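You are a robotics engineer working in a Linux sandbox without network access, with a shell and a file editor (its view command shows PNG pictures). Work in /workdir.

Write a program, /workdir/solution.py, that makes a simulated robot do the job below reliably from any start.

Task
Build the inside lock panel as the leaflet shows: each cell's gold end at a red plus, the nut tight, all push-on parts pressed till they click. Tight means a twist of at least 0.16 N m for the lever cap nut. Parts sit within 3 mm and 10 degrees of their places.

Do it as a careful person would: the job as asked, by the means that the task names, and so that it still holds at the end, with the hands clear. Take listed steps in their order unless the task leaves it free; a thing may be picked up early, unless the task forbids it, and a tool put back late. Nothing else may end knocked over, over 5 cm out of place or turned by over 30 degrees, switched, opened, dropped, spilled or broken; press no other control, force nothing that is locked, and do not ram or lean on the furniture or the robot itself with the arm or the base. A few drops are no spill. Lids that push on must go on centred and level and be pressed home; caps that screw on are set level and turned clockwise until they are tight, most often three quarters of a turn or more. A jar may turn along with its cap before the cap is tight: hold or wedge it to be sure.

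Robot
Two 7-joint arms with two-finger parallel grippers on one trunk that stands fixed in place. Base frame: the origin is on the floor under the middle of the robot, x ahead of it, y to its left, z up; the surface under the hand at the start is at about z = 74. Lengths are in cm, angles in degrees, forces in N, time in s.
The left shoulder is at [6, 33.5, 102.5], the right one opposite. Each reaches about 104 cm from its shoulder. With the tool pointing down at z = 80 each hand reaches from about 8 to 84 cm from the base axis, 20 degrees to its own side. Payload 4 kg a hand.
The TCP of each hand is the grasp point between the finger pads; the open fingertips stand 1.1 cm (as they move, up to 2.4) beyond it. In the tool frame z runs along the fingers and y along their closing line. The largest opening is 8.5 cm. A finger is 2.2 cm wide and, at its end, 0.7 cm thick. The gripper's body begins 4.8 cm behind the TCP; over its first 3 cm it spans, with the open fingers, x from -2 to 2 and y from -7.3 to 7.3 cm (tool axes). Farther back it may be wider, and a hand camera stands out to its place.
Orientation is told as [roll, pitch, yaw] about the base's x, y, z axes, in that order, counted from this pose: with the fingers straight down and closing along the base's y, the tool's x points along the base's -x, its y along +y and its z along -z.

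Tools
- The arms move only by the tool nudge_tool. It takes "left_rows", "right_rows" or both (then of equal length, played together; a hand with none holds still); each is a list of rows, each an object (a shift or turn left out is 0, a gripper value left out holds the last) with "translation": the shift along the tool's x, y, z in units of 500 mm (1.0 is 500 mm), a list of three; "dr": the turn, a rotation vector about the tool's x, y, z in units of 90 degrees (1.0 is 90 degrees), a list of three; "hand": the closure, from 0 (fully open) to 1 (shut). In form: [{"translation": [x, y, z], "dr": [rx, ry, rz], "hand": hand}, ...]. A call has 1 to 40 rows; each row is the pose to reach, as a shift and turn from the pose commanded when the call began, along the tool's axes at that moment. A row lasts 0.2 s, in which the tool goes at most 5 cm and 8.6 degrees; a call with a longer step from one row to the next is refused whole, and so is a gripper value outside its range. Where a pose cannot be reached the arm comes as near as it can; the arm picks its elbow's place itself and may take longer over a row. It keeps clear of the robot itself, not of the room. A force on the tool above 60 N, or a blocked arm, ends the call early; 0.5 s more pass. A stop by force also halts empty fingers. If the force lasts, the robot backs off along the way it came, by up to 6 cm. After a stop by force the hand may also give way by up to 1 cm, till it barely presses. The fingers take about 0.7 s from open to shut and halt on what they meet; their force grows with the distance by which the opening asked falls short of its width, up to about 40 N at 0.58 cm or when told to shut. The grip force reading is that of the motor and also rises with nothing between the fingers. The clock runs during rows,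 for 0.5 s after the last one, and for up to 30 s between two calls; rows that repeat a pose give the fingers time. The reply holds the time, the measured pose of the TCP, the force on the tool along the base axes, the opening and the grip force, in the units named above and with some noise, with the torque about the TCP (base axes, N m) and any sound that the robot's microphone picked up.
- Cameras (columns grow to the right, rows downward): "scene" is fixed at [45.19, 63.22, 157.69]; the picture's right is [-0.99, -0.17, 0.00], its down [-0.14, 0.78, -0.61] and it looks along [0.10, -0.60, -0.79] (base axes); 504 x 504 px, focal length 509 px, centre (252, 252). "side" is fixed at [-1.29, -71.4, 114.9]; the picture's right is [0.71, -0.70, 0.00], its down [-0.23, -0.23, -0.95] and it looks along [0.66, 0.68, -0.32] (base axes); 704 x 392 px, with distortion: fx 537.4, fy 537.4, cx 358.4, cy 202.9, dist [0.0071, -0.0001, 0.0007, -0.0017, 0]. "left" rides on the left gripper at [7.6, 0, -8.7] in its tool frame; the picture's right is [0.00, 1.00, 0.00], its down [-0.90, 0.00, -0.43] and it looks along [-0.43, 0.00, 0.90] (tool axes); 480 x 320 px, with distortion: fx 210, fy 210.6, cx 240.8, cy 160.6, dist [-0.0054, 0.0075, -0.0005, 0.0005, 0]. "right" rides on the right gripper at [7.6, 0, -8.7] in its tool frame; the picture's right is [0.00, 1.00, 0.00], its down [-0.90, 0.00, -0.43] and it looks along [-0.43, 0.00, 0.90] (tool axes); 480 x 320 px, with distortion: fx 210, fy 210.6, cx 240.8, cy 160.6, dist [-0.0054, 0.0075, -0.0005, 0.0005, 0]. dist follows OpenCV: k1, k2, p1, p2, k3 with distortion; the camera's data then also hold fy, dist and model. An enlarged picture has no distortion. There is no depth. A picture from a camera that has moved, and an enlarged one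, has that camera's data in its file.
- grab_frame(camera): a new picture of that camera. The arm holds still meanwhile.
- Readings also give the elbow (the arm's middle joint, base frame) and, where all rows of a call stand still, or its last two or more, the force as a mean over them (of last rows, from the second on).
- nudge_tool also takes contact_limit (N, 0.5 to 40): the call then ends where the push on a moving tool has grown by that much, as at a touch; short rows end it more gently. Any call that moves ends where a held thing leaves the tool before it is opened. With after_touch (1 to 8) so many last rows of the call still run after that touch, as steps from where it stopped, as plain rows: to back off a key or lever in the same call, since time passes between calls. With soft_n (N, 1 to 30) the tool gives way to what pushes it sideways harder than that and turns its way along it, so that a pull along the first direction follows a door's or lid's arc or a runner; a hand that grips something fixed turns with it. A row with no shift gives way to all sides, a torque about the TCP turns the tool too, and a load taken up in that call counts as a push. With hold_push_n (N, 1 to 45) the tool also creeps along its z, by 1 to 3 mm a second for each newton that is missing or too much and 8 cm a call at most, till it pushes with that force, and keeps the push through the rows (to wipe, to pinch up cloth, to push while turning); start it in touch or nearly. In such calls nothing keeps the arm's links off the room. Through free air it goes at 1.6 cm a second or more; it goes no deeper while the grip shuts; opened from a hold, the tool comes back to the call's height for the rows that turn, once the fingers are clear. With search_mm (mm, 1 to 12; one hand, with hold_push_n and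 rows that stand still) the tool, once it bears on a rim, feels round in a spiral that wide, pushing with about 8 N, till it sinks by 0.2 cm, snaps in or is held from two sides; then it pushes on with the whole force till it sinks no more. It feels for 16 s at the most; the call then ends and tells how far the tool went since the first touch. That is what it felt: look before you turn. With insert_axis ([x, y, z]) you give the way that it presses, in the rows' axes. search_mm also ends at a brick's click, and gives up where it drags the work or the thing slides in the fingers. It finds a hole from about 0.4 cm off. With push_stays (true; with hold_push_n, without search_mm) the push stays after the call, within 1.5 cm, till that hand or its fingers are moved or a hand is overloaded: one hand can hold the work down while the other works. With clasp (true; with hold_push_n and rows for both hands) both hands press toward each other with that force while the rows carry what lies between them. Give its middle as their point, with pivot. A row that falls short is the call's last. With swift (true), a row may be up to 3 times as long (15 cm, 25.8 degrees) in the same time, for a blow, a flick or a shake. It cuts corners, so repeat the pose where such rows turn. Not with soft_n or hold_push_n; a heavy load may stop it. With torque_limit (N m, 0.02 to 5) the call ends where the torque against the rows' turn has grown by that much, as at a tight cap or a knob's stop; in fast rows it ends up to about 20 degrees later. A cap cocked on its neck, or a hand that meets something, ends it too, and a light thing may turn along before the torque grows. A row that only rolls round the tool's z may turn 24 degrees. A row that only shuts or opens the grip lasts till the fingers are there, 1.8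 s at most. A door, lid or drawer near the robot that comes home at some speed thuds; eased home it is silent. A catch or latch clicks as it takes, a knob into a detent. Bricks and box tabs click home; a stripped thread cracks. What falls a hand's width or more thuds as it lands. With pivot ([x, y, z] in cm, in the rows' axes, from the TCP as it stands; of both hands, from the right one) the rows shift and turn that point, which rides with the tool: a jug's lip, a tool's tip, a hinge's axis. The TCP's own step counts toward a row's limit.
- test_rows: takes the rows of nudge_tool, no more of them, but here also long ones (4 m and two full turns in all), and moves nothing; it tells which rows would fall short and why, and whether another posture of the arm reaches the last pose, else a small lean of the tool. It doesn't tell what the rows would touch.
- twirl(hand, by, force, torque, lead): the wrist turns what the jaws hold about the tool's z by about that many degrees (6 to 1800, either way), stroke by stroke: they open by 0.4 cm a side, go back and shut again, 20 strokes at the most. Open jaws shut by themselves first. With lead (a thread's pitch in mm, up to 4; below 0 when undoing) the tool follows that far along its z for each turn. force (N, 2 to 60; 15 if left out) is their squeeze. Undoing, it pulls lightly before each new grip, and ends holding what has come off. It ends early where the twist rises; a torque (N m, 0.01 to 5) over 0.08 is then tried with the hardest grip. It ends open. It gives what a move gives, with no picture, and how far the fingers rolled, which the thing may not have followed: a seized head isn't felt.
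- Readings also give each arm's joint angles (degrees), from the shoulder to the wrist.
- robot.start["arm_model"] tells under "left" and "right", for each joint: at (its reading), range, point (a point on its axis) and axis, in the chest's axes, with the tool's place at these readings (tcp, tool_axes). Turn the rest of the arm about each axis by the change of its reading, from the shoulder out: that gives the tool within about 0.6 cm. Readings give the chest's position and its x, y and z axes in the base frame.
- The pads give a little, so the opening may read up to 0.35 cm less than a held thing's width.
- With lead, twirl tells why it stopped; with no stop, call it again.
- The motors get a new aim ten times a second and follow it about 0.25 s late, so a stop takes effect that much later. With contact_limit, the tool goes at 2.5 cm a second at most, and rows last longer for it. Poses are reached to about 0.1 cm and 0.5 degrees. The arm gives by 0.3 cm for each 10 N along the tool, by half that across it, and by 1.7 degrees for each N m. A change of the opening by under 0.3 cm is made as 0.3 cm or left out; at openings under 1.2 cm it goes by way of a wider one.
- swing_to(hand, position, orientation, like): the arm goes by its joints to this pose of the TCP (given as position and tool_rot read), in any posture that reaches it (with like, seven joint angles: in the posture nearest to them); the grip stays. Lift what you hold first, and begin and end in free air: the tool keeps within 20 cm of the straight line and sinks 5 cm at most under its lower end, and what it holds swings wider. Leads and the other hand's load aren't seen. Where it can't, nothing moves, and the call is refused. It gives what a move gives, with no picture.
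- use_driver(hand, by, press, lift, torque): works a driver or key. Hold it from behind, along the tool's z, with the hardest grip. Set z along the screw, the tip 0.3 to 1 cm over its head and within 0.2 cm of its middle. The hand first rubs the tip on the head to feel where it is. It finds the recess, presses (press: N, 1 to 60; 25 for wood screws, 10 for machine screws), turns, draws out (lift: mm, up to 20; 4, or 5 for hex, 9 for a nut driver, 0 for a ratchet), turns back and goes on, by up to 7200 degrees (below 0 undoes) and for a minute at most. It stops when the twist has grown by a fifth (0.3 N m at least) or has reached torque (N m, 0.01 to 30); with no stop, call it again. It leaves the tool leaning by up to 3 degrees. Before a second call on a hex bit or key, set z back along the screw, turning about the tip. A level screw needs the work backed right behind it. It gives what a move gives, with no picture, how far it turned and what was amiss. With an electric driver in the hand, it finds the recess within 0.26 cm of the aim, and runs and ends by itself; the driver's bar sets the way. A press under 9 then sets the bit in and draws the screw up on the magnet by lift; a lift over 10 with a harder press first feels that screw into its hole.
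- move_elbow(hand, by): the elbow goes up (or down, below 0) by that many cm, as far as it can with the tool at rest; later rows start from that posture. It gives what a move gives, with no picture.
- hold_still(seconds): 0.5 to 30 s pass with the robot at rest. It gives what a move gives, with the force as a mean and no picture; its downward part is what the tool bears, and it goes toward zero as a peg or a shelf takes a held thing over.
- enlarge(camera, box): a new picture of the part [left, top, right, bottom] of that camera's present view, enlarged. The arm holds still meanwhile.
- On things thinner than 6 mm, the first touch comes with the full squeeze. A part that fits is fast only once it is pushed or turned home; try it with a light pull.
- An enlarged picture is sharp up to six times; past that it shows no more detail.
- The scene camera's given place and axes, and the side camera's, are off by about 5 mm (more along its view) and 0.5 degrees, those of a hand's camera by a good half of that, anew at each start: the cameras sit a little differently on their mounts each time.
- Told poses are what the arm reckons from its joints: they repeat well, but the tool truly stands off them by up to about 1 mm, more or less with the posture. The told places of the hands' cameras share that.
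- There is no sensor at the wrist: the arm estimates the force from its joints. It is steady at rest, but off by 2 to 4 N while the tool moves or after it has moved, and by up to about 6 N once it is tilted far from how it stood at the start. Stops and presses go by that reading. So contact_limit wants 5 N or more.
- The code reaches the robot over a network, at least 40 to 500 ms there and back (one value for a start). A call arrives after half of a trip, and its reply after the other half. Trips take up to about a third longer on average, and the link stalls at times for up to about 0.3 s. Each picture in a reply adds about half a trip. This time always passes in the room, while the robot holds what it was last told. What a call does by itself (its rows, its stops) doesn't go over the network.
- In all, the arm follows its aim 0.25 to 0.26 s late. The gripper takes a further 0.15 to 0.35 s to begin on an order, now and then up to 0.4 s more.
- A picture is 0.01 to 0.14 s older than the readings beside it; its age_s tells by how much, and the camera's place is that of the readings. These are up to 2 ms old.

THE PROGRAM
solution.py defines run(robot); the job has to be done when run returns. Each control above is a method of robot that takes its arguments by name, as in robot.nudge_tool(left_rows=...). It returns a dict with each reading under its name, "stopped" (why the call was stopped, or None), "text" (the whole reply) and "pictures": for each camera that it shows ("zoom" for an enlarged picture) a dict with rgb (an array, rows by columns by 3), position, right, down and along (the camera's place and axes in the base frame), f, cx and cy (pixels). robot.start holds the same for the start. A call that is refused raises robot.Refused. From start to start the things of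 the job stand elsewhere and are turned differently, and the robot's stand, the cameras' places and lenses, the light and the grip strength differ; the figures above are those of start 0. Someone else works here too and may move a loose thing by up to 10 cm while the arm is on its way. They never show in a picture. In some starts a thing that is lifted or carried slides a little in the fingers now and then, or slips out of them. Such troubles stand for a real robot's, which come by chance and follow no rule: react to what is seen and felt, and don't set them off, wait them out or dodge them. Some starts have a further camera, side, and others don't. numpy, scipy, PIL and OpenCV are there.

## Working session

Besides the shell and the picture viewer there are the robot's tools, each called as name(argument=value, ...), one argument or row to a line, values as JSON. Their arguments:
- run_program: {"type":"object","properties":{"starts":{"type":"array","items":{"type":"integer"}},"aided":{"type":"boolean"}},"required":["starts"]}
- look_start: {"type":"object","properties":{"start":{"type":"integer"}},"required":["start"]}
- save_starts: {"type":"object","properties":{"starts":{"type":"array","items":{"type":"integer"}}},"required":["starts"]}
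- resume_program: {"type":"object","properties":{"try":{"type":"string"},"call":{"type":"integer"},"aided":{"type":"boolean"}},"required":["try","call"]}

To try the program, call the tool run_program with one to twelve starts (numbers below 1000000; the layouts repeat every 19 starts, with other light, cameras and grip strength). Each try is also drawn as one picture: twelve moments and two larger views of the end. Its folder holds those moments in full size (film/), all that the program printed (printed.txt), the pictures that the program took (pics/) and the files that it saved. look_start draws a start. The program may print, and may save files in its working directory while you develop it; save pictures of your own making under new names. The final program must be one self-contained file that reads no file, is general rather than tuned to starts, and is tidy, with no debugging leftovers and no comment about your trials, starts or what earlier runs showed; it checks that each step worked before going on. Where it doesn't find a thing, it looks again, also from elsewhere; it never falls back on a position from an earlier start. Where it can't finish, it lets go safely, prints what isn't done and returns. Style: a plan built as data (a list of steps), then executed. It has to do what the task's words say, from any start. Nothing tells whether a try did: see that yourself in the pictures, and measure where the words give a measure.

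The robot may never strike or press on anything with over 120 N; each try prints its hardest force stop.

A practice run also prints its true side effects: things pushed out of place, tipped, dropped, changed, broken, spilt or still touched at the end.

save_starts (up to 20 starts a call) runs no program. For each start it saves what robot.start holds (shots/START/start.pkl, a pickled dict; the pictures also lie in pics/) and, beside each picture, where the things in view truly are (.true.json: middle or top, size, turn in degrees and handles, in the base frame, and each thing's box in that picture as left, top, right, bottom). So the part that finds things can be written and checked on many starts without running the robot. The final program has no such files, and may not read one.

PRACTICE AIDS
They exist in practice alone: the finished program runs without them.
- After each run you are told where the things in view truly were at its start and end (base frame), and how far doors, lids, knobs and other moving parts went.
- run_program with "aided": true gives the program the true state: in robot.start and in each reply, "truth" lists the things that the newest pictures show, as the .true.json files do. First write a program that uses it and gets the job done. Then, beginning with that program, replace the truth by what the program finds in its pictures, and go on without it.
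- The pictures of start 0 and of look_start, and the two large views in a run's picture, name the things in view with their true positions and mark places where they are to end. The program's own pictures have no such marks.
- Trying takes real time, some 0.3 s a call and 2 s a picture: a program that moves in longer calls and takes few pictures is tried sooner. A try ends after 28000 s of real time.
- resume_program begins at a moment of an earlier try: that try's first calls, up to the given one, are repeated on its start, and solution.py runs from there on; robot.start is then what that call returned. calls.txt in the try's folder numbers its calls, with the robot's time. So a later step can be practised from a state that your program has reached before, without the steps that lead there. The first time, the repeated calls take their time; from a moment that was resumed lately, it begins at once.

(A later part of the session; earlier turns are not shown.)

View /workdir/view/m.png

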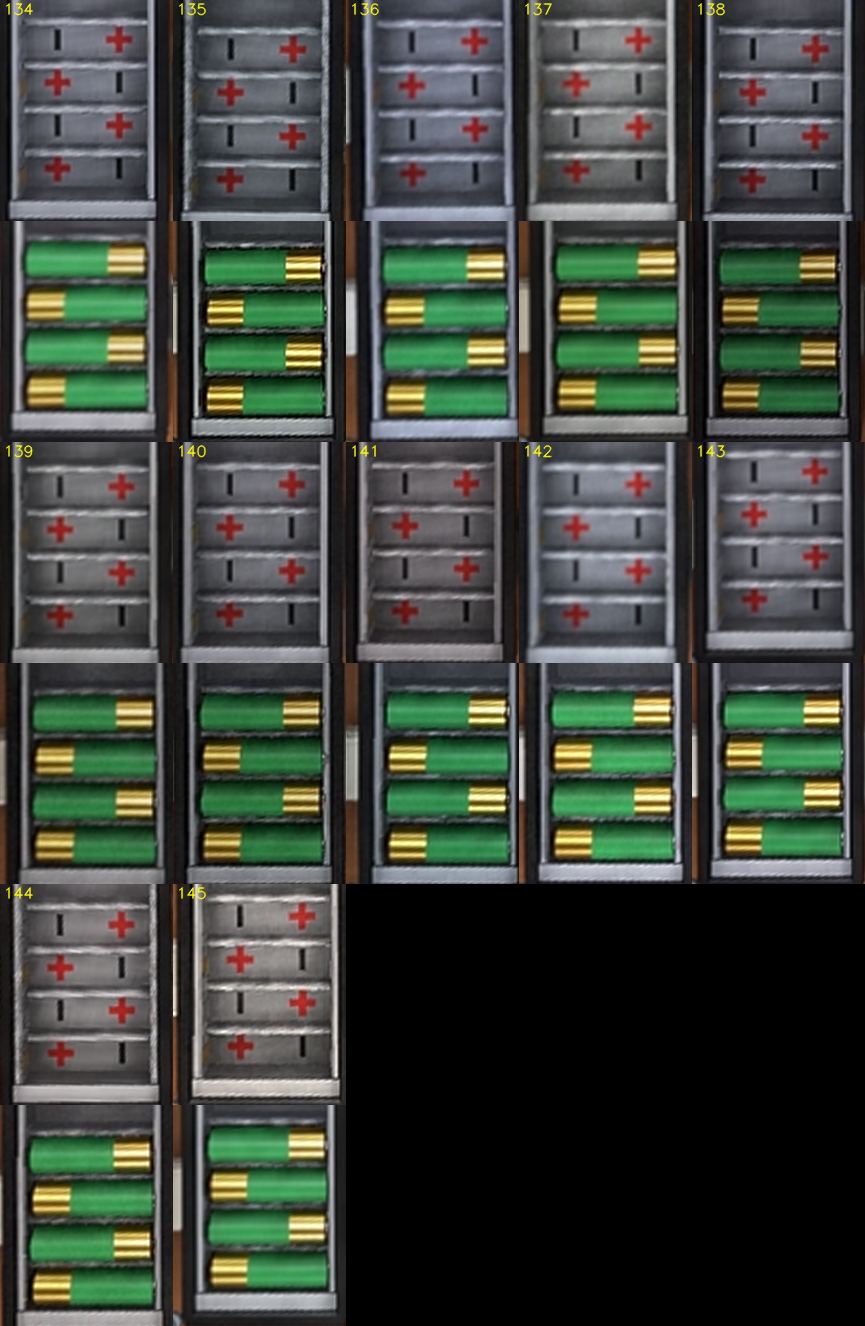

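```bash
cd /workdir && cat src/a_geometry.py src/b_parts.py
```

```text
"""Build the inside lock panel: radio module, cells, cover, trim rings, controls, lever and nut.

Lengths are in cm, angles in degrees, forces in N. A pose is a 4 x 4 matrix.
"""
import itertools
import math
from dataclasses import dataclass, field
from functools import cached_property

import cv2
import numpy as np
from scipy.spatial.transform import Rotation

X, Y, Z = np.eye(3)


class Trouble(Exception):
    """A step did not work."""


# ---------------------------------------------------------------- geometry

def turn(axis, degrees):
    T = np.eye(4)
    T[:3, :3] = Rotation.from_rotvec(np.asarray(axis, float) * degrees, degrees=True).as_matrix()
    return T


def shift(x=0.0, y=0.0, z=0.0):
    T = np.eye(4)
    T[:3, 3] = x, y, z
    return T


def twist(v):
    """The pose of a shift v[:3] and a rotation vector v[3:]."""
    return shift(*v[:3]) @ turn(v[3:], 1.0)


def inverse(T):
    out = np.eye(4)
    out[:3, :3] = T[:3, :3].T
    out[:3, 3] = -T[:3, :3].T @ T[:3, 3]
    return out


def about(point, T):
    """The motion T, with its turn made about the point."""
    return shift(*point) @ T @ shift(*-point)


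def apply(T, points):
    return np.asarray(points, float) @ T[:3, :3].T + T[:3, 3]


def rotvec(T):
    return Rotation.from_matrix(T[:3, :3]).as_rotvec(degrees=True)


def angle(a, b):
    return np.degrees(np.arctan2(np.linalg.norm(np.cross(a, b)), np.dot(a, b)))


def heading(v):
    return np.degrees(np.arctan2(v[1], v[0]))


def wrap(degrees):
    return (degrees + 180.0) % 360.0 - 180.0


def distance(A, B):
    return float(np.linalg.norm(A[:3, 3] - B[:3, 3]))


def turn_between(A, B):
    return float(np.linalg.norm(rotvec(inverse(A) @ B)))


def circle(r, z, x=0.0, y=0.0, n=36):
    a = np.arange(n) * 2 * np.pi / n
    return np.stack([x + r * np.cos(a), y + r * np.sin(a), np.full(n, z)], 1)


def band(r, low, high):
    """The outline of the part of a drum's wall that faces x."""
    arc = np.roll(circle(r, low), 7, 0)[:15]
    return np.vstack([arc, arc[::-1] + (high - low) * Z])


def rectangle(half_x, half_y, z, x=0.0, y=0.0):
    return np.array([(x + i * half_x, y + j * half_y, z) for i, j in ((1, -1), (1, 1), (-1, 1), (-1, -1))])


def cross_mark(long, short, z, x, y):
    arm = np.array([(long, -short, 0.0), (long, short, 0.0), (short, short, 0.0)])
    return np.vstack([apply(shift(x, y, z) @ turn(Z, a), arm) for a in (0, 90, 180, 270)])


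def lathe(*profile, x=0.0, y=0.0):
    """The corners of a round solid with the given (radius, height) profile."""
    return np.vstack([circle(r, z, x, y) for r, z in profile])


def stack(*loops):
    return np.vstack(loops)


def lattice(low, high, step):
    """Points that fill a box."""
    return np.array(list(itertools.product(
        *(np.linspace(a, b, math.ceil((b - a) / step) + 1) for a, b in zip(low, high)))))


@dataclass
class Shape:
    """What a camera sees of a thing: outlines of convex solids, flat anticlockwise marks, and a hull without edges."""
    solids: list = field(default_factory=list)
    marks: list = field(default_factory=list)
    hull: list = field(default_factory=list)

    @property
    def corners(self):
        return np.vstack(self.solids + self.marks + self.hull)

    @property
    def box(self):
        return self.corners.min(0), self.corners.max(0)

    @property
    def middle(self):
        return np.mean(self.box, axis=0)

    @property
    def size(self):
        return np.ptp(self.corners, axis=0).max()

    def laid(self, T):
        """The pose T, shifted so that the shape touches the ground with its middle over the origin."""
        return shift(*-apply(T, self.middle)[:2], -apply(T, self.corners)[:, 2].min()) @ T


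# ---------------------------------------------------------------- the panel and its parts
# The panel's frame lies on the table under the middle of the shell, with y toward the lamp.
# A part's frame lies under its middle as it is fitted; a cell's lies on its axis, with x toward the gold end.

TABLE_HEIGHT, LOOSE_HEIGHT = 74.0, 2.8
SOCKET, BAY, SPINDLE, BLADE, PIN, LAMP = -5.8, -9.6, 1.2, 6.8, 11.6, 15.1
SLOTS = [-14.64 + 1.81 * i for i in range(4)]
SIGN_X, SIGN_Z = 1.3, 1.87
FRONT = turn(X, 90)
LYING, ON_SIDE, ON_TOP = turn(X, -90), turn(Y, -90), turn(Y, 180)

# Boxes (low, high) that enclose the finished panel on its board.
PANEL_BLOCKS = [((-5.6, -19.1, 0), (5.6, 19.1, 0.9)), ((-4.7, -18.0, 0), (4.7, 18.0, 2.2)),
                ((-3.6, -16.9, 0), (3.6, 16.9, 4.9)), ((-1.7, -0.5, 0), (1.7, 13.0, 8.2))]
# The top faces of the bare panel.
PANEL_RELIEF = [rectangle(5.5, 19.0, 0.8), rectangle(3.4, 16.7, 1.9), rectangle(3.4, 10.1, 3.5, y=6.6),
                rectangle(3.4, 0.5, 3.5, y=-16.2), rectangle(0.4, 16.7, 3.5, x=-3.0), rectangle(0.4, 16.7, 3.5, x=3.0),
                circle(1.65, 4.3, y=SPINDLE), circle(0.6, 7.6, y=SPINDLE), circle(1.25, 4.3, y=BLADE),
                circle(0.95, 4.3, y=PIN)]
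BAY_LEDGE = rectangle(2.886, 6.465, 3.17, y=BAY)


def panel_shape(polarity):
    """The panel's clear marks, with each slot's plus on the given side of x."""
    marks = [circle(0.24, 3.57, x, y) for x in (-2.6, 2.6) for y in (-2.0, 15.8)]
    marks += [rectangle(0.43, 0.125, 4.8, y=BLADE), circle(0.22, 4.8, y=PIN), circle(0.3, 3.83, y=LAMP)]
    for side, y in zip(polarity, SLOTS):
        marks += [cross_mark(0.55, 0.15, SIGN_Z, side * SIGN_X, y), rectangle(0.125, 0.45, SIGN_Z, -side * SIGN_X, y)]
    return Shape(marks=marks)


@dataclass(eq=False)
class Kind:
    """A kind of thing.

    probes: points on it, by the colour that they have.
    period: the turn about z after which it looks the same, 0 if it is round.
    grip: how it is held for fitting: its width there, the fingertips' height, the fingers' turn from closing along y.
    rests: the poses in which it lies on the table, each with the places that the fingers can take it by:
        their turn, its width there, and optionally a shift to the side of their closing line, along it and up.
    sure: the share of its edges that a picture must confirm.
    leans: the slopes at which to look for it where it may lean on something.
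    tipped: for a part that has fallen over, the pose that a hand rolls it to before it lets go.
    fallen: the kinds that it is when it has fallen over.
    """
    name: str
    shape: Shape
    probes: dict
    period: int
    grip: tuple = ()
    rests: list = field(default_factory=lambda: [(np.eye(4), [])])
    sure: float = 0.58
    leans: tuple = (28,)
    tipped: np.ndarray = None
    fallen: list = field(default_factory=list)

    def ways_to_lie(self, step, rests=None):
        """Its rests, or the first few, with its middle over the origin and turned in steps of so many degrees."""
        centred = [shift(*-apply(rest, self.shape.middle)[:2]) @ rest for rest, _ in self.rests[:rests]]
        return [turn(Z, yaw) @ rest for rest in centred for yaw in np.arange(0, self.period or 1, step)]

    def looks(self, rests=1):
        """The poses to recognise it by."""
        return self.ways_to_lie(min(15, 60 / self.shape.size), rests)

    def twins(self, T):
        """The poses that can't be told from T."""
        return [T @ turn(Z, yaw) for yaw in range(0, 360, self.period or 20)]


def upright(*sides):
    return [(np.eye(4), list(sides))]


def may_fall(kind, how, turned, roll, colour, shape=None, sure=0.46):
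    """Add a way in which a part may lie after a fall. Rolling it about the table's y brings it nearer to upright."""
    shape = shape or kind.shape
    rest = shape.laid(turned)
    length, width, height = np.ptp(apply(rest, shape.corners), axis=0)
    rise = max(0.0, height / 2 - 1.5)
    probes = {colour: apply(inverse(rest), circle(0.45, 0.88 * height, n=8))} if colour else {}
    period = kind.period if turned[2, 2] < -0.99 else 360
    sides = [(0, width, 0, 0, rise), (90, length)] if np.abs(turned[2]).max() > 0.99 else [(0, width)]
    tipped = shape.laid(turn(Y, roll) @ turned)
    kind.fallen.append(Kind(f"{kind.name} {how}", shape, probes, period, (), [(rest, sides)], sure, (28,), tipped))


def lever_may_fall(how, turned, width):
    """Add a way in which the lever may lie. It is stood on its paddle's end by its hub, to lean over right side up."""
    rest = LEVER.shape.laid(turned)
    sides = [(0, width, *apply(rest, (-0.4, 0, 1.16))[:2])]
    LEVER.fallen.append(Kind(f"{LEVER.name} {how}", LEVER.shape, {"other": [(x, 0, 1.9) for x in range(-9, 2, 2)]}, 360,
                             (), [(rest, sides)], LEVER.sure, (20,), LEVER.shape.laid(turn(Y, -68))))


def ring(name, outer, inner):
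    drum = lathe((outer, 0), (outer, 0.8))
    shape = Shape(marks=[circle(outer - 0.05, 0.8), circle(inner, 0.8)], hull=[drum])
    kind = Kind(name, shape, {}, 0, (2 * outer, 0.2, 90), upright((0, 2 * outer)), 0.72, (28, 56))
    wheel = Shape([drum], [circle(inner, 0.8), circle(inner, 0)[::-1]])
    may_fall(kind, "on its edge", ON_SIDE, 75, None, wheel, 0.72)
    return kind


BOARD = Kind("board", Shape(marks=[rectangle(5.5, 19.0, 0.6)]),
             {"brown": [(x, y, 0.8) for x in (-4.9, 4.9) for y in (-17, -14, -4, 0, 4, 14, 17)],
              "other": rectangle(4.5, 18.3, 0.8), "table": stack(rectangle(4.5, 21.5, 0), rectangle(0, 23, 0))}, 180)
LARGE_RING = ring("large trim ring", 2.35, 1.71)
MEDIUM_RING = ring("medium trim ring", 1.85, 1.31)
SMALL_RING = ring("small trim ring", 1.5, 1.01)
NUT_HULL = [lathe((0.92, 0), (1.31, 0.3), (1.31, 1.4))]
NUT = Kind("lever cap nut", Shape(marks=[circle(1.24, 1.4)], hull=NUT_HULL), {}, 0, (2.6, 0.3, 90),
           upright((0, 2.6)), 0.48)
LENS = Kind("lamp lens",
            Shape([lathe((0.69, 0), (0.69, 1.1), (0.55, 1.3))], [circle(0.55, 1.3), circle(0.34, 0)[::-1]]),
            {"orange": circle(0.3, 1.0, n=4)}, 0, (1.4, 0.3, 90), upright((0, 1.4)))
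BUTTON = Kind("privacy button",
              Shape([lathe((1.11, 0), (1.11, 1.49), (0.95, 1.6))], [circle(0.51, 1.61), circle(0.3, 0)[::-1]]),
              {"red": circle(0.2, 1.6, n=4)}, 0, (2.3, 0.4, 90), upright((0, 2.3)), 0.5)
TURN_PIECE = Kind(
    "turn piece",
    Shape([lathe((1.37, 0), (1.37, 0.62)), stack(rectangle(1.33, 0.38, 0.7), rectangle(1.33, 0.38, 2.03))],
          [rectangle(1.12, 0.1, 2.11), rectangle(0.48, 0.15, 0)[::-1]]),
    {"other": rectangle(0.3, 0.8, 0.7)}, 180, (0.85, 0.95, 0),
    upright((0, 2.8), (45, 2.8), (90, 2.8), (135, 2.8)), 0.66)
LEVER = Kind(
    "paddle lever",
    Shape([lathe((1.58, 0), (1.58, 2.32)),
           stack(rectangle(4.62, 1.17, 1.53, x=-5.62), rectangle(4.62, 1.17, 2.29, x=-5.62)),
           stack(rectangle(0.5, 1.17, 0.08, x=-9.73), rectangle(0.5, 1.17, 1.6, x=-9.73))],
          [rectangle(0.43, 0.43, 2.4), rectangle(0.43, 0.43, 0)[::-1], rectangle(0.5, 1.17, 0.08, x=-9.73)[::-1]]),
    {"other": [(x, 0, 2.3) for x in (1, -1.5, -3.5, -5.5, -7.5, -9.5)]}, 360, (3.2, 0.5, 0),
    upright((0, 3.2), (0, 2.35, -4.5)))
COVER = Kind(
    "cell bay cover",
    Shape([stack(rectangle(2.89, 6.39, 0), rectangle(2.89, 6.39, 1.19))],
          [rectangle(1.31, 0.09, 1.3, y=side * y) for side in (1, -1) for y in (4.71, 5.11, 5.51)]),
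    {"dark": stack(rectangle(2.2, 5.6, 1.3), rectangle(2.2, 2.0, 1.3))}, 180, (5.8, 0.45, 90),
    upright((90, 5.8), (90, 5.8, 4.0)), leans=(28, 56))
MODULE = Kind(
    "radio module",
    Shape([stack(rectangle(1.7, 0.5, 0.02), rectangle(1.7, 0.5, 2.79))],
          [apply(FRONT, rectangle(1.2, 0.61, 0.5, y=1.8))]
          + [apply(FRONT, rectangle(0.1, 0.25, 0.5, x=0.4 * k, y=0.45)) for k in range(-3, 4)]),
    {"blue": [(x, -0.2, z) for x in (-1.45, 1.45) for z in (1.0, 2.5)]}, 360, (1.0, 1.6, 0),
    [(shift(z=0.5) @ LYING @ shift(z=-1.4), [(90, 3.4), (0, 2.8)]), (np.eye(4), [(0, 1.0), (90, 3.4)])])
CELL = Kind(
    "cell", Shape([apply(turn(Y, 90), lathe((0.65, -2.45), (0.7, -2.4), (0.7, 2.4), (0.65, 2.45)))]),
    {"green": lattice((-2, -0.4, 0.6), (-1.2, 0.4, 0.6), 0.4), "gold": lattice((1.2, -0.4, 0.6), (2, 0.4, 0.6), 0.4)},
    360, (1.42, -0.3, 0), [(shift(z=0.71), [(0, 1.42), (90, 5.0)])])

NUT_SIDE = Shape(marks=[band(1.32, 0.3, 1.4), band(0.92, 0, 0.01)], hull=NUT_HULL)
NUT_UNDERSIDE = Shape(marks=[circle(r, z)[::-1] for r, z in ((0.33, 0), (0.92, 0), (1.27, 0.33))], hull=NUT_HULL)
may_fall(LENS, "on its side", ON_SIDE, 75, "orange")
may_fall(LENS, "upside down", ON_TOP, 75, "orange")
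may_fall(BUTTON, "on its side", ON_SIDE, 75, "other")
may_fall(BUTTON, "upside down", ON_TOP, 75, "other", sure=0.35)
may_fall(NUT, "on its side", ON_SIDE, 75, None, NUT_SIDE, 0.68)
may_fall(NUT, "upside down", ON_TOP, 90, None, NUT_UNDERSIDE, 0.62)
may_fall(TURN_PIECE, "on its side", turn(Y, -122) @ turn(Z, 90), 90, "other")
may_fall(TURN_PIECE, "on its end", ON_SIDE, 75, "other")
may_fall(TURN_PIECE, "upside down", ON_TOP, 75, "other")
may_fall(MODULE, "on a long edge", turn(Z, 90), 90, "blue", Shape(MODULE.shape.solids))
may_fall(MODULE, "on a short edge", turn(X, 90) @ turn(Z, 90), 90, "blue", Shape(MODULE.shape.solids))
lever_may_fall("upside down", ON_TOP, 3.2)
lever_may_fall("on its left side", turn(Y, -2.3) @ FRONT, 2.35)
lever_may_fall("on its right side", turn(Y, -2.3) @ LYING, 2.35)
```

```bash
cd /workdir && cat src/c_fit.py src/d_arm.py
```

```text
# ---------------------------------------------------------------- fitting shapes to pictures

def hidden(points, eye, blockers):
    """Which points these boxes (pose, low, high) hide from the eye."""
    hides = np.zeros(np.shape(points)[:-1], bool)
    for T, low, high in blockers:
        start = apply(inverse(T), eye)
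        ray = apply(inverse(T), points) - start
        ray[np.abs(ray) < 1e-9] = 1e-9
        a, b = (np.asarray(low) - start) / ray, (np.asarray(high) - start) / ray
        enter, leave = np.minimum(a, b).max(-1), np.maximum(a, b).min(-1)
        hides |= (enter <= leave) & (enter <= 1.0) & (leave >= 0.0)
    return hides


class View:
    """An undistorted picture with its camera, and the boxes that hide things in it."""

    def __init__(self, picture, mount, blockers=(), offset=0.0):
        axes = np.stack([picture["right"], picture["down"], picture["along"]], 1)
        self.told = shift(*np.add(picture["position"], offset))
        self.told[:3, :3] = Rotation.from_matrix(axes).as_matrix()
        self.pose = self.told @ mount
        self.f = picture["f"]
        self.centre = np.array([picture["cx"], picture["cy"]]) - 0.5
        self.rgb = np.ascontiguousarray(picture["rgb"]).astype(np.float32)
        self.soft = cv2.GaussianBlur(self.rgb, (0, 0), 0.9)
        self.blockers = list(blockers)

    @cached_property
    def table_colour(self):
        """The colour of the light blue table top in this picture."""
        pixels = self.rgb[::4, ::4].reshape(-1, 3) + 1.0
        red, green, blue = np.log(pixels).T
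        plain = (green > np.log(50)) & (blue - green < 0.4) & (blue - green > -0.1) & (green - red < 0.55)
        if plain.sum() < 50:
            return np.median(pixels, axis=0)
        blueness = (blue - red)[plain]
        return np.median(pixels[plain][blueness > np.percentile(blueness, 88) - 0.12], axis=0)

    @property
    def eye(self):
        return self.pose[:3, 3]

    def project(self, points, pose=None):
        local = apply(inverse(self.pose if pose is None else pose), points)
        return self.centre + self.f * local[..., :2] / np.maximum(local[..., 2:], 1e-3)

    def scale(self, point):
        """Pixels for each cm at this point."""
        return self.f / max(apply(inverse(self.pose), point)[2], 1e-3)

    def colours(self, uv):
        uv = np.asarray(uv, np.float32)
        return cv2.remap(self.soft, uv[..., 0], uv[..., 1], cv2.INTER_LINEAR, borderMode=cv2.BORDER_REPLICATE)

    def shows(self, points, border=3):
        uv = self.project(points)
        inside = np.all((uv >= border) & (uv < np.array(self.rgb.shape[1::-1]) - border - 1), axis=-1)
        return inside & ~hidden(points, self.eye, self.blockers)


def along_loop(loop, step):
    """Evenly spaced points on a closed polygon, and its direction at them."""
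    edges = np.roll(loop, -1, 0) - loop
    lengths = np.linalg.norm(edges, axis=1) + 1e-9
    ends = np.cumsum(lengths)
    n = max(8, int(ends[-1] / step))
    s = (np.arange(n) + 0.5) * ends[-1] / n
    i = np.searchsorted(ends, s)
    directions = edges[i] / lengths[i, None]
    return loop[i] + directions * (s - ends[i] + lengths[i])[:, None], directions


def edges_of(shape, T, view):
    """The shape's visible edge points: in its own frame, in the picture, and their normals there."""
    step = 5.0 / view.scale(T[:3, 3])
    eye = apply(inverse(T), view.eye)
    hulls, samples = [], []
    for solid in shape.solids:
        uv = view.project(apply(T, solid)).astype(np.float32)
        order = cv2.convexHull(uv, returnPoints=False).ravel()
        hulls.append(uv[order])
        samples.append(along_loop(solid[order], step))
    for i, (points, directions) in enumerate(samples):
        uv = view.project(apply(T, points))
        outer = np.ones(len(points), bool)
        for hull in hulls[:i] + hulls[i + 1:]:
            side = np.roll(hull, -1, 0) - hull
            to = uv[:, None] - hull
            outer &= np.any(side[:, 0] * to[..., 1] - side[:, 1] * to[..., 0] < 0, axis=1)
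        samples[i] = points[outer], directions[outer]
    for mark in shape.marks:
        if angle(np.cross(mark, np.roll(mark, -1, 0)).sum(0), eye - mark[0]) < 80:
            samples.append(along_loop(mark, step))
    points = np.vstack([np.zeros((0, 3))] + [p for p, _ in samples])
    directions = np.vstack([np.zeros((0, 3))] + [d for _, d in samples])
    seen = view.shows(apply(T, points))
    points, directions = points[seen], directions[seen]
    uv = view.project(apply(T, points))
    tangent = view.project(apply(T, points + 0.01 * directions)) - uv
    tangent /= np.linalg.norm(tangent, axis=1, keepdims=True) + 1e-12
    return points, uv, tangent[:, ::-1] * (1, -1)


def match_edges(shape, T, view, reach):
    """For each edge point, the picture's best edge within `reach` pixels along the normal."""
    points, uv, normals = edges_of(shape, T, view)
    if not len(points):
        return points, uv, normals, np.zeros(0), np.zeros(0)
    s = np.arange(-reach - 1.5, reach + 1.6, 0.5)
    profile = view.colours(uv[:, None] + s[:, None] * normals[:, None])
    slope = np.linalg.norm(profile[:, 4:] - profile[:, :-4], axis=2) / 2
    s = s[2:-2]
    peak = (slope[:, 1:-1] >= slope[:, :-2]) & (slope[:, 1:-1] > slope[:, 2:])
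    worth = peak * np.sqrt(slope[:, 1:-1]) * np.exp(-0.5 * (s[1:-1] / (0.8 * reach)) ** 2)
    i, rows = worth.argmax(1) + 1, np.arange(len(points))
    before, top, after = slope[rows, i - 1], slope[rows, i], slope[rows, i + 1]
    offset = s[i] + 0.25 * np.clip((before - after) / np.minimum(before - 2 * top + after, -1e-6), -1, 1)
    weight = peak[rows, i - 1] * np.clip((top - 2.5) / 8.0, 0.0, 1.0)
    return points, uv + offset[:, None] * normals, normals, weight, offset


def confirmed(shape, T, views):
    """For each visible edge point of the shape, whether its picture has an edge there."""
    good = []
    for view in views:
        *_, weight, offset = match_edges(shape, T, view, 3.0)
        good.append((weight > 0.2) & (np.abs(offset) < max(1.2, 0.03 * view.scale(T[:3, 3]))))
    return np.concatenate(good)


def agreement(shape, T, views):
    good = confirmed(shape, T, views)
    return float(good.sum() / max(len(good), 25))


def adjust(shape, views, arrange, spread, seeds=None):
    """The values v, each near 0 within its spread, for which the poses arrange(v, view) fit the pictures best."""
    spread = np.asarray(spread, float)
    free, v = np.flatnonzero(spread), np.zeros(len(spread))
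    for round_, reach in enumerate((6, 6, 4, 3, 2.5, 2.5)):
        normal_matrix = np.diag(1.0 / spread[free] ** 2)
        gradient = -v[free] / spread[free] ** 2
        for i, view in enumerate(views):
            now = arrange(v, view)
            near = seeds[i] if seeds and round_ == 0 else now
            points, found, normals, weight, offset = match_edges(shape, near, view, reach)
            base = view.project(apply(now, points))
            moved = [view.project(apply(arrange(v + 0.01 * np.eye(len(v))[k], view), points)) for k in free]
            J = np.stack([((m - base) * normals).sum(1) / 0.01 for m in moved], 1)
            weight = weight / (1.0 + (offset / (0.45 * reach)) ** 2) ** 2 / 4.0
            normal_matrix += J.T @ (J * weight[:, None])
            gradient += J.T @ (weight * ((found - base) * normals).sum(1))
        v[free] += np.linalg.solve(normal_matrix, gradient)
    return v


def refine(shape, T, views, spread, frame=None, seeds=None):
    """Fit the pose to the pictures' edges. `spread` is the doubt in the six freedoms of `frame`."""
    frame = shift(*T[:3, 3]) if frame is None else frame
    local = inverse(frame) @ T
    return frame @ twist(adjust(shape, views, lambda v, _: frame @ twist(v) @ local, spread, seeds)) @ local


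def calibrate(shape, T, views):
    """From views of a fixed thing: its pose, how the camera sits off its told place, and how well each view agrees.

    A single view may mislead, so every three views make a proposal, and the one that most views confirm is refined.
    """
    def arrange(v, view):
        return view.pose @ inverse(view.told @ twist(v[6:])) @ T @ twist(v[:6])

    def fit(seeded):
        some, seeds = zip(*seeded)
        return adjust(shape, some, arrange, (1, 1, 1, 0.1, 0.1, 2) + (0.4,) * 6, seeds)

    def shares(v):
        return [agreement(shape, arrange(v, view), [view]) for view in views]

    guesses = [shift(z=z) @ about(T[:3, 3], turn(Z, yaw)) @ T for z in (-0.8, 0, 0.8) for yaw in (-2, 0, 2)]
    seeded = [(view, search(shape, guesses, view, 1.5)[0]) for view in views]
    v = max(map(fit, itertools.combinations(seeded, 3)), key=lambda v: sum(shares(v)))
    v = fit((view, arrange(v, view)) for view in views)
    return T @ twist(v[:6]), twist(v[6:]), shares(v)


def edge_maps(view, shrink):
    """Edge strength for twelve directions, in a shrunken picture."""
    small = cv2.resize(view.soft, None, fx=1 / shrink, fy=1 / shrink, interpolation=cv2.INTER_AREA)
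    gx, gy = cv2.Sobel(small, -1, 1, 0) / 8, cv2.Sobel(small, -1, 0, 1) / 8
    size = np.sqrt((gx ** 2 + gy ** 2).sum(2)) + 1e-6
    maps = []
    for a in (np.arange(12) * np.pi / 12).tolist():
        across = np.linalg.norm(gx * math.cos(a) + gy * math.sin(a), axis=2)
        maps.append((across / size) ** 6 * size / (size + 10.0))
    return np.array(maps)


def direction_bins(normals):
    return np.round(np.arctan2(normals[:, 1], normals[:, 0]) * 12 / np.pi).astype(int) % 12


def slid_sum(maps, uv, reach):
    """The sum of each map at its spot, for all shifts of the spots by up to reach = (columns, rows)."""
    size = 2 * np.asarray(reach) + 1
    total = np.zeros(size[::-1], np.float32)
    for values, corner in zip(maps, np.round(uv).astype(int) - reach):
        low, high = np.maximum(corner, 0), np.minimum(corner + size, values.shape[::-1])
        if np.all(high > low):
            (a, b), (c, d) = low - corner, high - corner
            total[b:d, a:c] += values[low[1]:high[1], low[0]:high[0]]
    return total


def search(shape, guesses, view, span, axes=(X, Y)):
    """Slide each guess by up to `span` along two axes; the poses, best first."""
    maps = edge_maps(view, 2)
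    r = int(np.ceil(span * view.scale(guesses[0][:3, 3]) / 2))
    results = []
    for T in guesses:
        points, uv, normals = edges_of(shape, T, view)
        if len(points) < 8:
            results.append((0.0, T))
            continue
        score = slid_sum([maps[b] for b in direction_bins(normals)], uv / 2 - 0.25, (r, r))
        row, col = np.unravel_index(score.argmax(), score.shape)
        middle = apply(T, points.mean(0))
        J = np.stack([view.project(middle + a * 0.1) - view.project(middle) for a in axes], 1) / 0.1
        step = np.linalg.solve(J, 2 * np.array([col - r, row - r])) @ np.array(axes)
        results.append((score.max() / (len(points) + 20), shift(*step) @ T))
    return [T for _, T in sorted(results, key=lambda result: -result[0])]

# ---------------------------------------------------------------- the arms

DOWN = turn(Y, 180)
EYE = np.array([7.6, 0.0, -8.7])
CAMERA = shift(*EYE) @ turn(Y, -25.5) @ turn(Z, 90)
SIGHT = turn(Y, -10)[:3, 2]
FULL_OPENING = 8.5


def tip_length(opening):
    """How far the fingertips stand beyond the TCP."""
    return float(np.interp(opening, (0, 1.5, 3, 4.5, 6, 7.25, 8.5), (2.39, 2.41, 2.34, 2.16, 1.88, 1.54, 1.09)))


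def finger_boxes(opening):
    """Boxes (low, high) in the tool frame that enclose the fingers and their links."""
    tip, gap = tip_length(opening), opening / 2
    right = [((-1.15, gap - 0.03, tip - 3.9), (1.15, gap + 0.8, tip + 0.05)),
             ((-0.85, gap + 0.6, tip - 3.9), (0.85, gap + 1.55, tip - 0.5)),
             ((-2.0, min(gap, 2.0), -9.0), (2.0, gap + 3.1, tip - 3.6)), ((-2.0, 3.0, -9.0), (2.0, 7.3, tip - 5.2))]
    return right + [((lo[0], -hi[1], lo[2]), (hi[0], -lo[1], hi[2])) for lo, hi in right]


def hand_points(opening):
    """Points in the tool frame that fill the fingers, the camera and the wrist."""
    boxes = finger_boxes(opening) + [((2, -3, -14), (10.5, 3, -6.7)), ((-4.5, -4.5, -27), (4.5, 4.5, -9))]
    return np.vstack([lattice(low, high, min(np.subtract(high, low).min(), 4.5) / 1.5) for low, high in boxes])


def tool_pose(position, yaw, lean=(0.0, 0.0, 0.0)):
    return shift(*position) @ turn(lean, 1.0) @ turn(Z, yaw) @ DOWN


class Link:
    """The robot, and its newest readings."""

    def __init__(self, robot):
        self.robot, self.readings, self.clicked = robot, robot.start, False

    def call(self, control, **arguments):
        try:
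            reply = getattr(self.robot, control)(**arguments)
        except self.robot.Refused as refusal:
            raise Trouble(f"{control} was refused: {refusal}") from None
        if "time_s" in reply:
            self.readings = reply
        heard = " ".join(line for line in reply["text"].splitlines() if line.startswith("heard"))
        self.clicked |= "snap" in heard or "click" in heard
        return reply


class Arm:
    def __init__(self, link, name):
        self.link, self.name = link, name
        self.side = 1 if name == "left" else -1
        start = link.robot.start
        model = start["arm_model"][name]
        shoulder, elbow, wrist = (np.array(model["point"][i]) for i in (1, 3, 5))
        self.shoulder = np.array(start["chest position"]) + shoulder @ np.array(start["chest axes"])
        self.upper, self.fore = np.linalg.norm(elbow - shoulder), np.linalg.norm(wrist - elbow)
        self.hand = np.linalg.norm(model["tcp"] - wrist)
        self.rest = tool_pose((32, self.side * 52, 104), self.side * 110)
        self.mount, self.offset = np.eye(4), np.zeros(3)
        self.load = None

    def reading(self, what):
        return self.link.readings[f"{self.name}_{what}"]

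    @property
    def pose(self):
        roll, pitch, yaw = self.reading("tool_rot")
        return shift(*self.offset + self.reading("position")) @ turn(Z, yaw) @ turn(Y, pitch) @ turn(X, roll) @ DOWN

    @property
    def yaw(self):
        return heading((self.pose @ DOWN)[:3, 0])

    @property
    def opening(self):
        return self.reading("grip_width")

    def posture(self, T):
        """The spare reach at this pose, and the joint angles that take it with the elbow up."""
        z = T[:3, 2]
        line = T[:3, 3] - self.hand * z - self.shoulder
        span = np.linalg.norm(line)
        line /= span
        up = Z - line[2] * line
        ahead = min((span ** 2 + self.upper ** 2 - self.fore ** 2) / (2 * span), self.upper)
        upper = ahead * line + np.sqrt(self.upper ** 2 - ahead ** 2) * up / np.linalg.norm(up)
        fore = (span * line - upper) / self.fore
        hinge = np.array([-line[1], line[0], 0.0]) / np.hypot(line[0], line[1])
        lift = heading((upper[2], np.cross(Z, upper) @ hinge))
        swivel = heading((z @ np.cross(hinge, fore), z @ hinge))
        joints = (-self.side * heading(line), lift, 0.0, angle(upper, fore),
                  self.side * swivel, angle(fore, z), -self.side * heading(fore @ T[:3, :3]))
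        return min(self.upper + self.fore - span, span - 27.0), joints

    def arc(self, start, goal):
        """Poses on the way that the joints take from one pose to another."""
        for base, lift, _, elbow, swivel, bend, roll in np.linspace(self.posture(start)[1], self.posture(goal)[1], 25):
            yield (shift(*self.shoulder) @ turn(Z, -self.side * base) @ turn(Y, lift) @ shift(z=self.upper)
                   @ turn(Y, elbow) @ shift(z=self.fore) @ turn(Z, self.side * swivel) @ turn(Y, bend)
                   @ turn(Z, 180 + self.side * roll) @ shift(z=self.hand))

    def ease(self, T):
        """How well the arm can take this pose: above 0 it can, and 1 is at ease."""
        spare, (*_, swivel, bend, roll) = self.posture(T)
        off_trunk = apply(T, -self.hand * Z)[0] - 20.0
        return min((spare - 1.0) / 5.0, off_trunk / 6.0, (111.0 - bend) / 12.0, (bend - 15.0) / 15.0,
                   (160.0 - max(abs(swivel), abs(roll))) / 30.0, (30.0 + self.side * T[1, 3]) / 12.0, 1.0)

    def raised(self, T, height):
        """The pose lifted to at least this height, and drawn in where that is out of reach."""
        T = shift(z=max(0.0, height - T[2, 3])) @ T
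        while self.posture(T)[0] < 0.8 and np.linalg.norm((T[:3, 3] - self.shoulder)[:2]) > 50:
            T = shift(*0.3 * np.cross(self.outward(T[:3, 3]), Z)) @ T
        return T

    def outward(self, point):
        """The axis about which the tool leans to point away from the shoulder."""
        return turn(Z, heading(point - self.shoulder) - 90)[:3, 0]

    def viewpoints(self, target, span, yaws, lean=(0.0, 0.0, 0.0)):
        """Poses within reach from which the camera sees the target `span` away, the most upright first."""
        for extra in (0, 8, 16, 24, 32):
            for yaw in yaws:
                T = tool_pose((0, 0, 0), yaw, lean + extra * self.outward(target))
                T = shift(*(target - apply(T, EYE + span * SIGHT))) @ T
                if self.ease(T) > 0.15:
                    yield T

    def line(self, goal, step):
        """Poses on the straight way to the goal."""
        start = self.pose
        swing = rotvec(inverse(start) @ goal)
        n = max(1, int(np.ceil(max(distance(start, goal) / step, np.linalg.norm(swing) / 7.0))))
        return [shift(*t * (goal - start)[:3, 3]) @ start @ turn(swing, t) for t in np.arange(1, n + 1) / n]

    def rows(self, poses):
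        steps = [inverse(self.pose) @ T for T in poses]
        return [{"translation": (S[:3, 3] / 50).tolist(), "dr": (rotvec(S) / 90).tolist()} for S in steps]

    def nudge(self, rows, **options):
        return self.link.call("nudge_tool", **{f"{self.name}_rows": rows}, **options)

    def move(self, goal, step=3.5, **options):
        """Go straight to the goal; tells why the move was stopped, or None."""
        poses = self.line(goal, max(step, distance(self.pose, goal) / 38))
        return self.nudge(self.rows(poses + poses[-1:]), **options)["stopped"]

    def settle(self, goal):
        """Take up what is left of the way to the goal."""
        for _ in range(3):
            if distance(self.pose, goal) < 0.03 and turn_between(self.pose, goal) < 0.3:
                return
            if self.move(goal):
                raise Trouble("the hand was stopped on its way")

    def push(self, force, **options):
        return self.nudge([{}] * 6, hold_push_n=force, **options)

    def swing(self, goal, splits=2):
        """Go to the goal by the joints, in halves where the robot finds the whole way too curved."""
        orientation = Rotation.from_matrix((goal @ DOWN)[:3, :3]).as_euler("xyz", degrees=True)
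        try:
            return self.link.call("swing_to", hand=self.name, position=(goal[:3, 3] - self.offset).tolist(),
                                  orientation=orientation.tolist(),
                                  like=list(map(float, self.posture(goal)[1])))["stopped"]
        except Trouble:
            if not splits:
                raise
        way = list(self.arc(self.pose, goal))
        return self.swing(way[len(way) // 2], splits - 1) or self.swing(goal, splits - 1)

    def grip(self, opening):
        self.nudge([{"hand": float(np.clip(1 - opening / FULL_OPENING, 0, 1))}] * 2)

    def picture(self, box):
        picture = self.link.call("enlarge", camera=self.name, box=[int(v) for v in box])["pictures"]["zoom"]
        return View(picture, self.mount, [(self.pose, *b) for b in finger_boxes(self.opening)], self.offset)

    def look(self, points, margin=0.8):
        """An enlarged picture that shows these points with a margin round them."""
        full = self.link.robot.start["pictures"][self.name]
        local = apply(inverse(self.pose @ CAMERA), np.atleast_2d(points))
        uv = np.array([full["cx"], full["cy"]]) + full["f"] * local[:, :2] / np.maximum(local[:, 2:], 1.0)
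        frame = np.array(full["rgb"].shape[1::-1], float)
        need = np.ptp(uv, axis=0) + 2 * margin * full["f"] / max(local[:, 2].min(), 1.0)
        size = frame * np.clip((need / frame).max(), 1 / 6, 1)
        corner = np.clip((uv.min(0) + uv.max(0) - size) / 2, 0, frame - size)
        return self.picture(np.round([*corner, *(corner + size)]))
```

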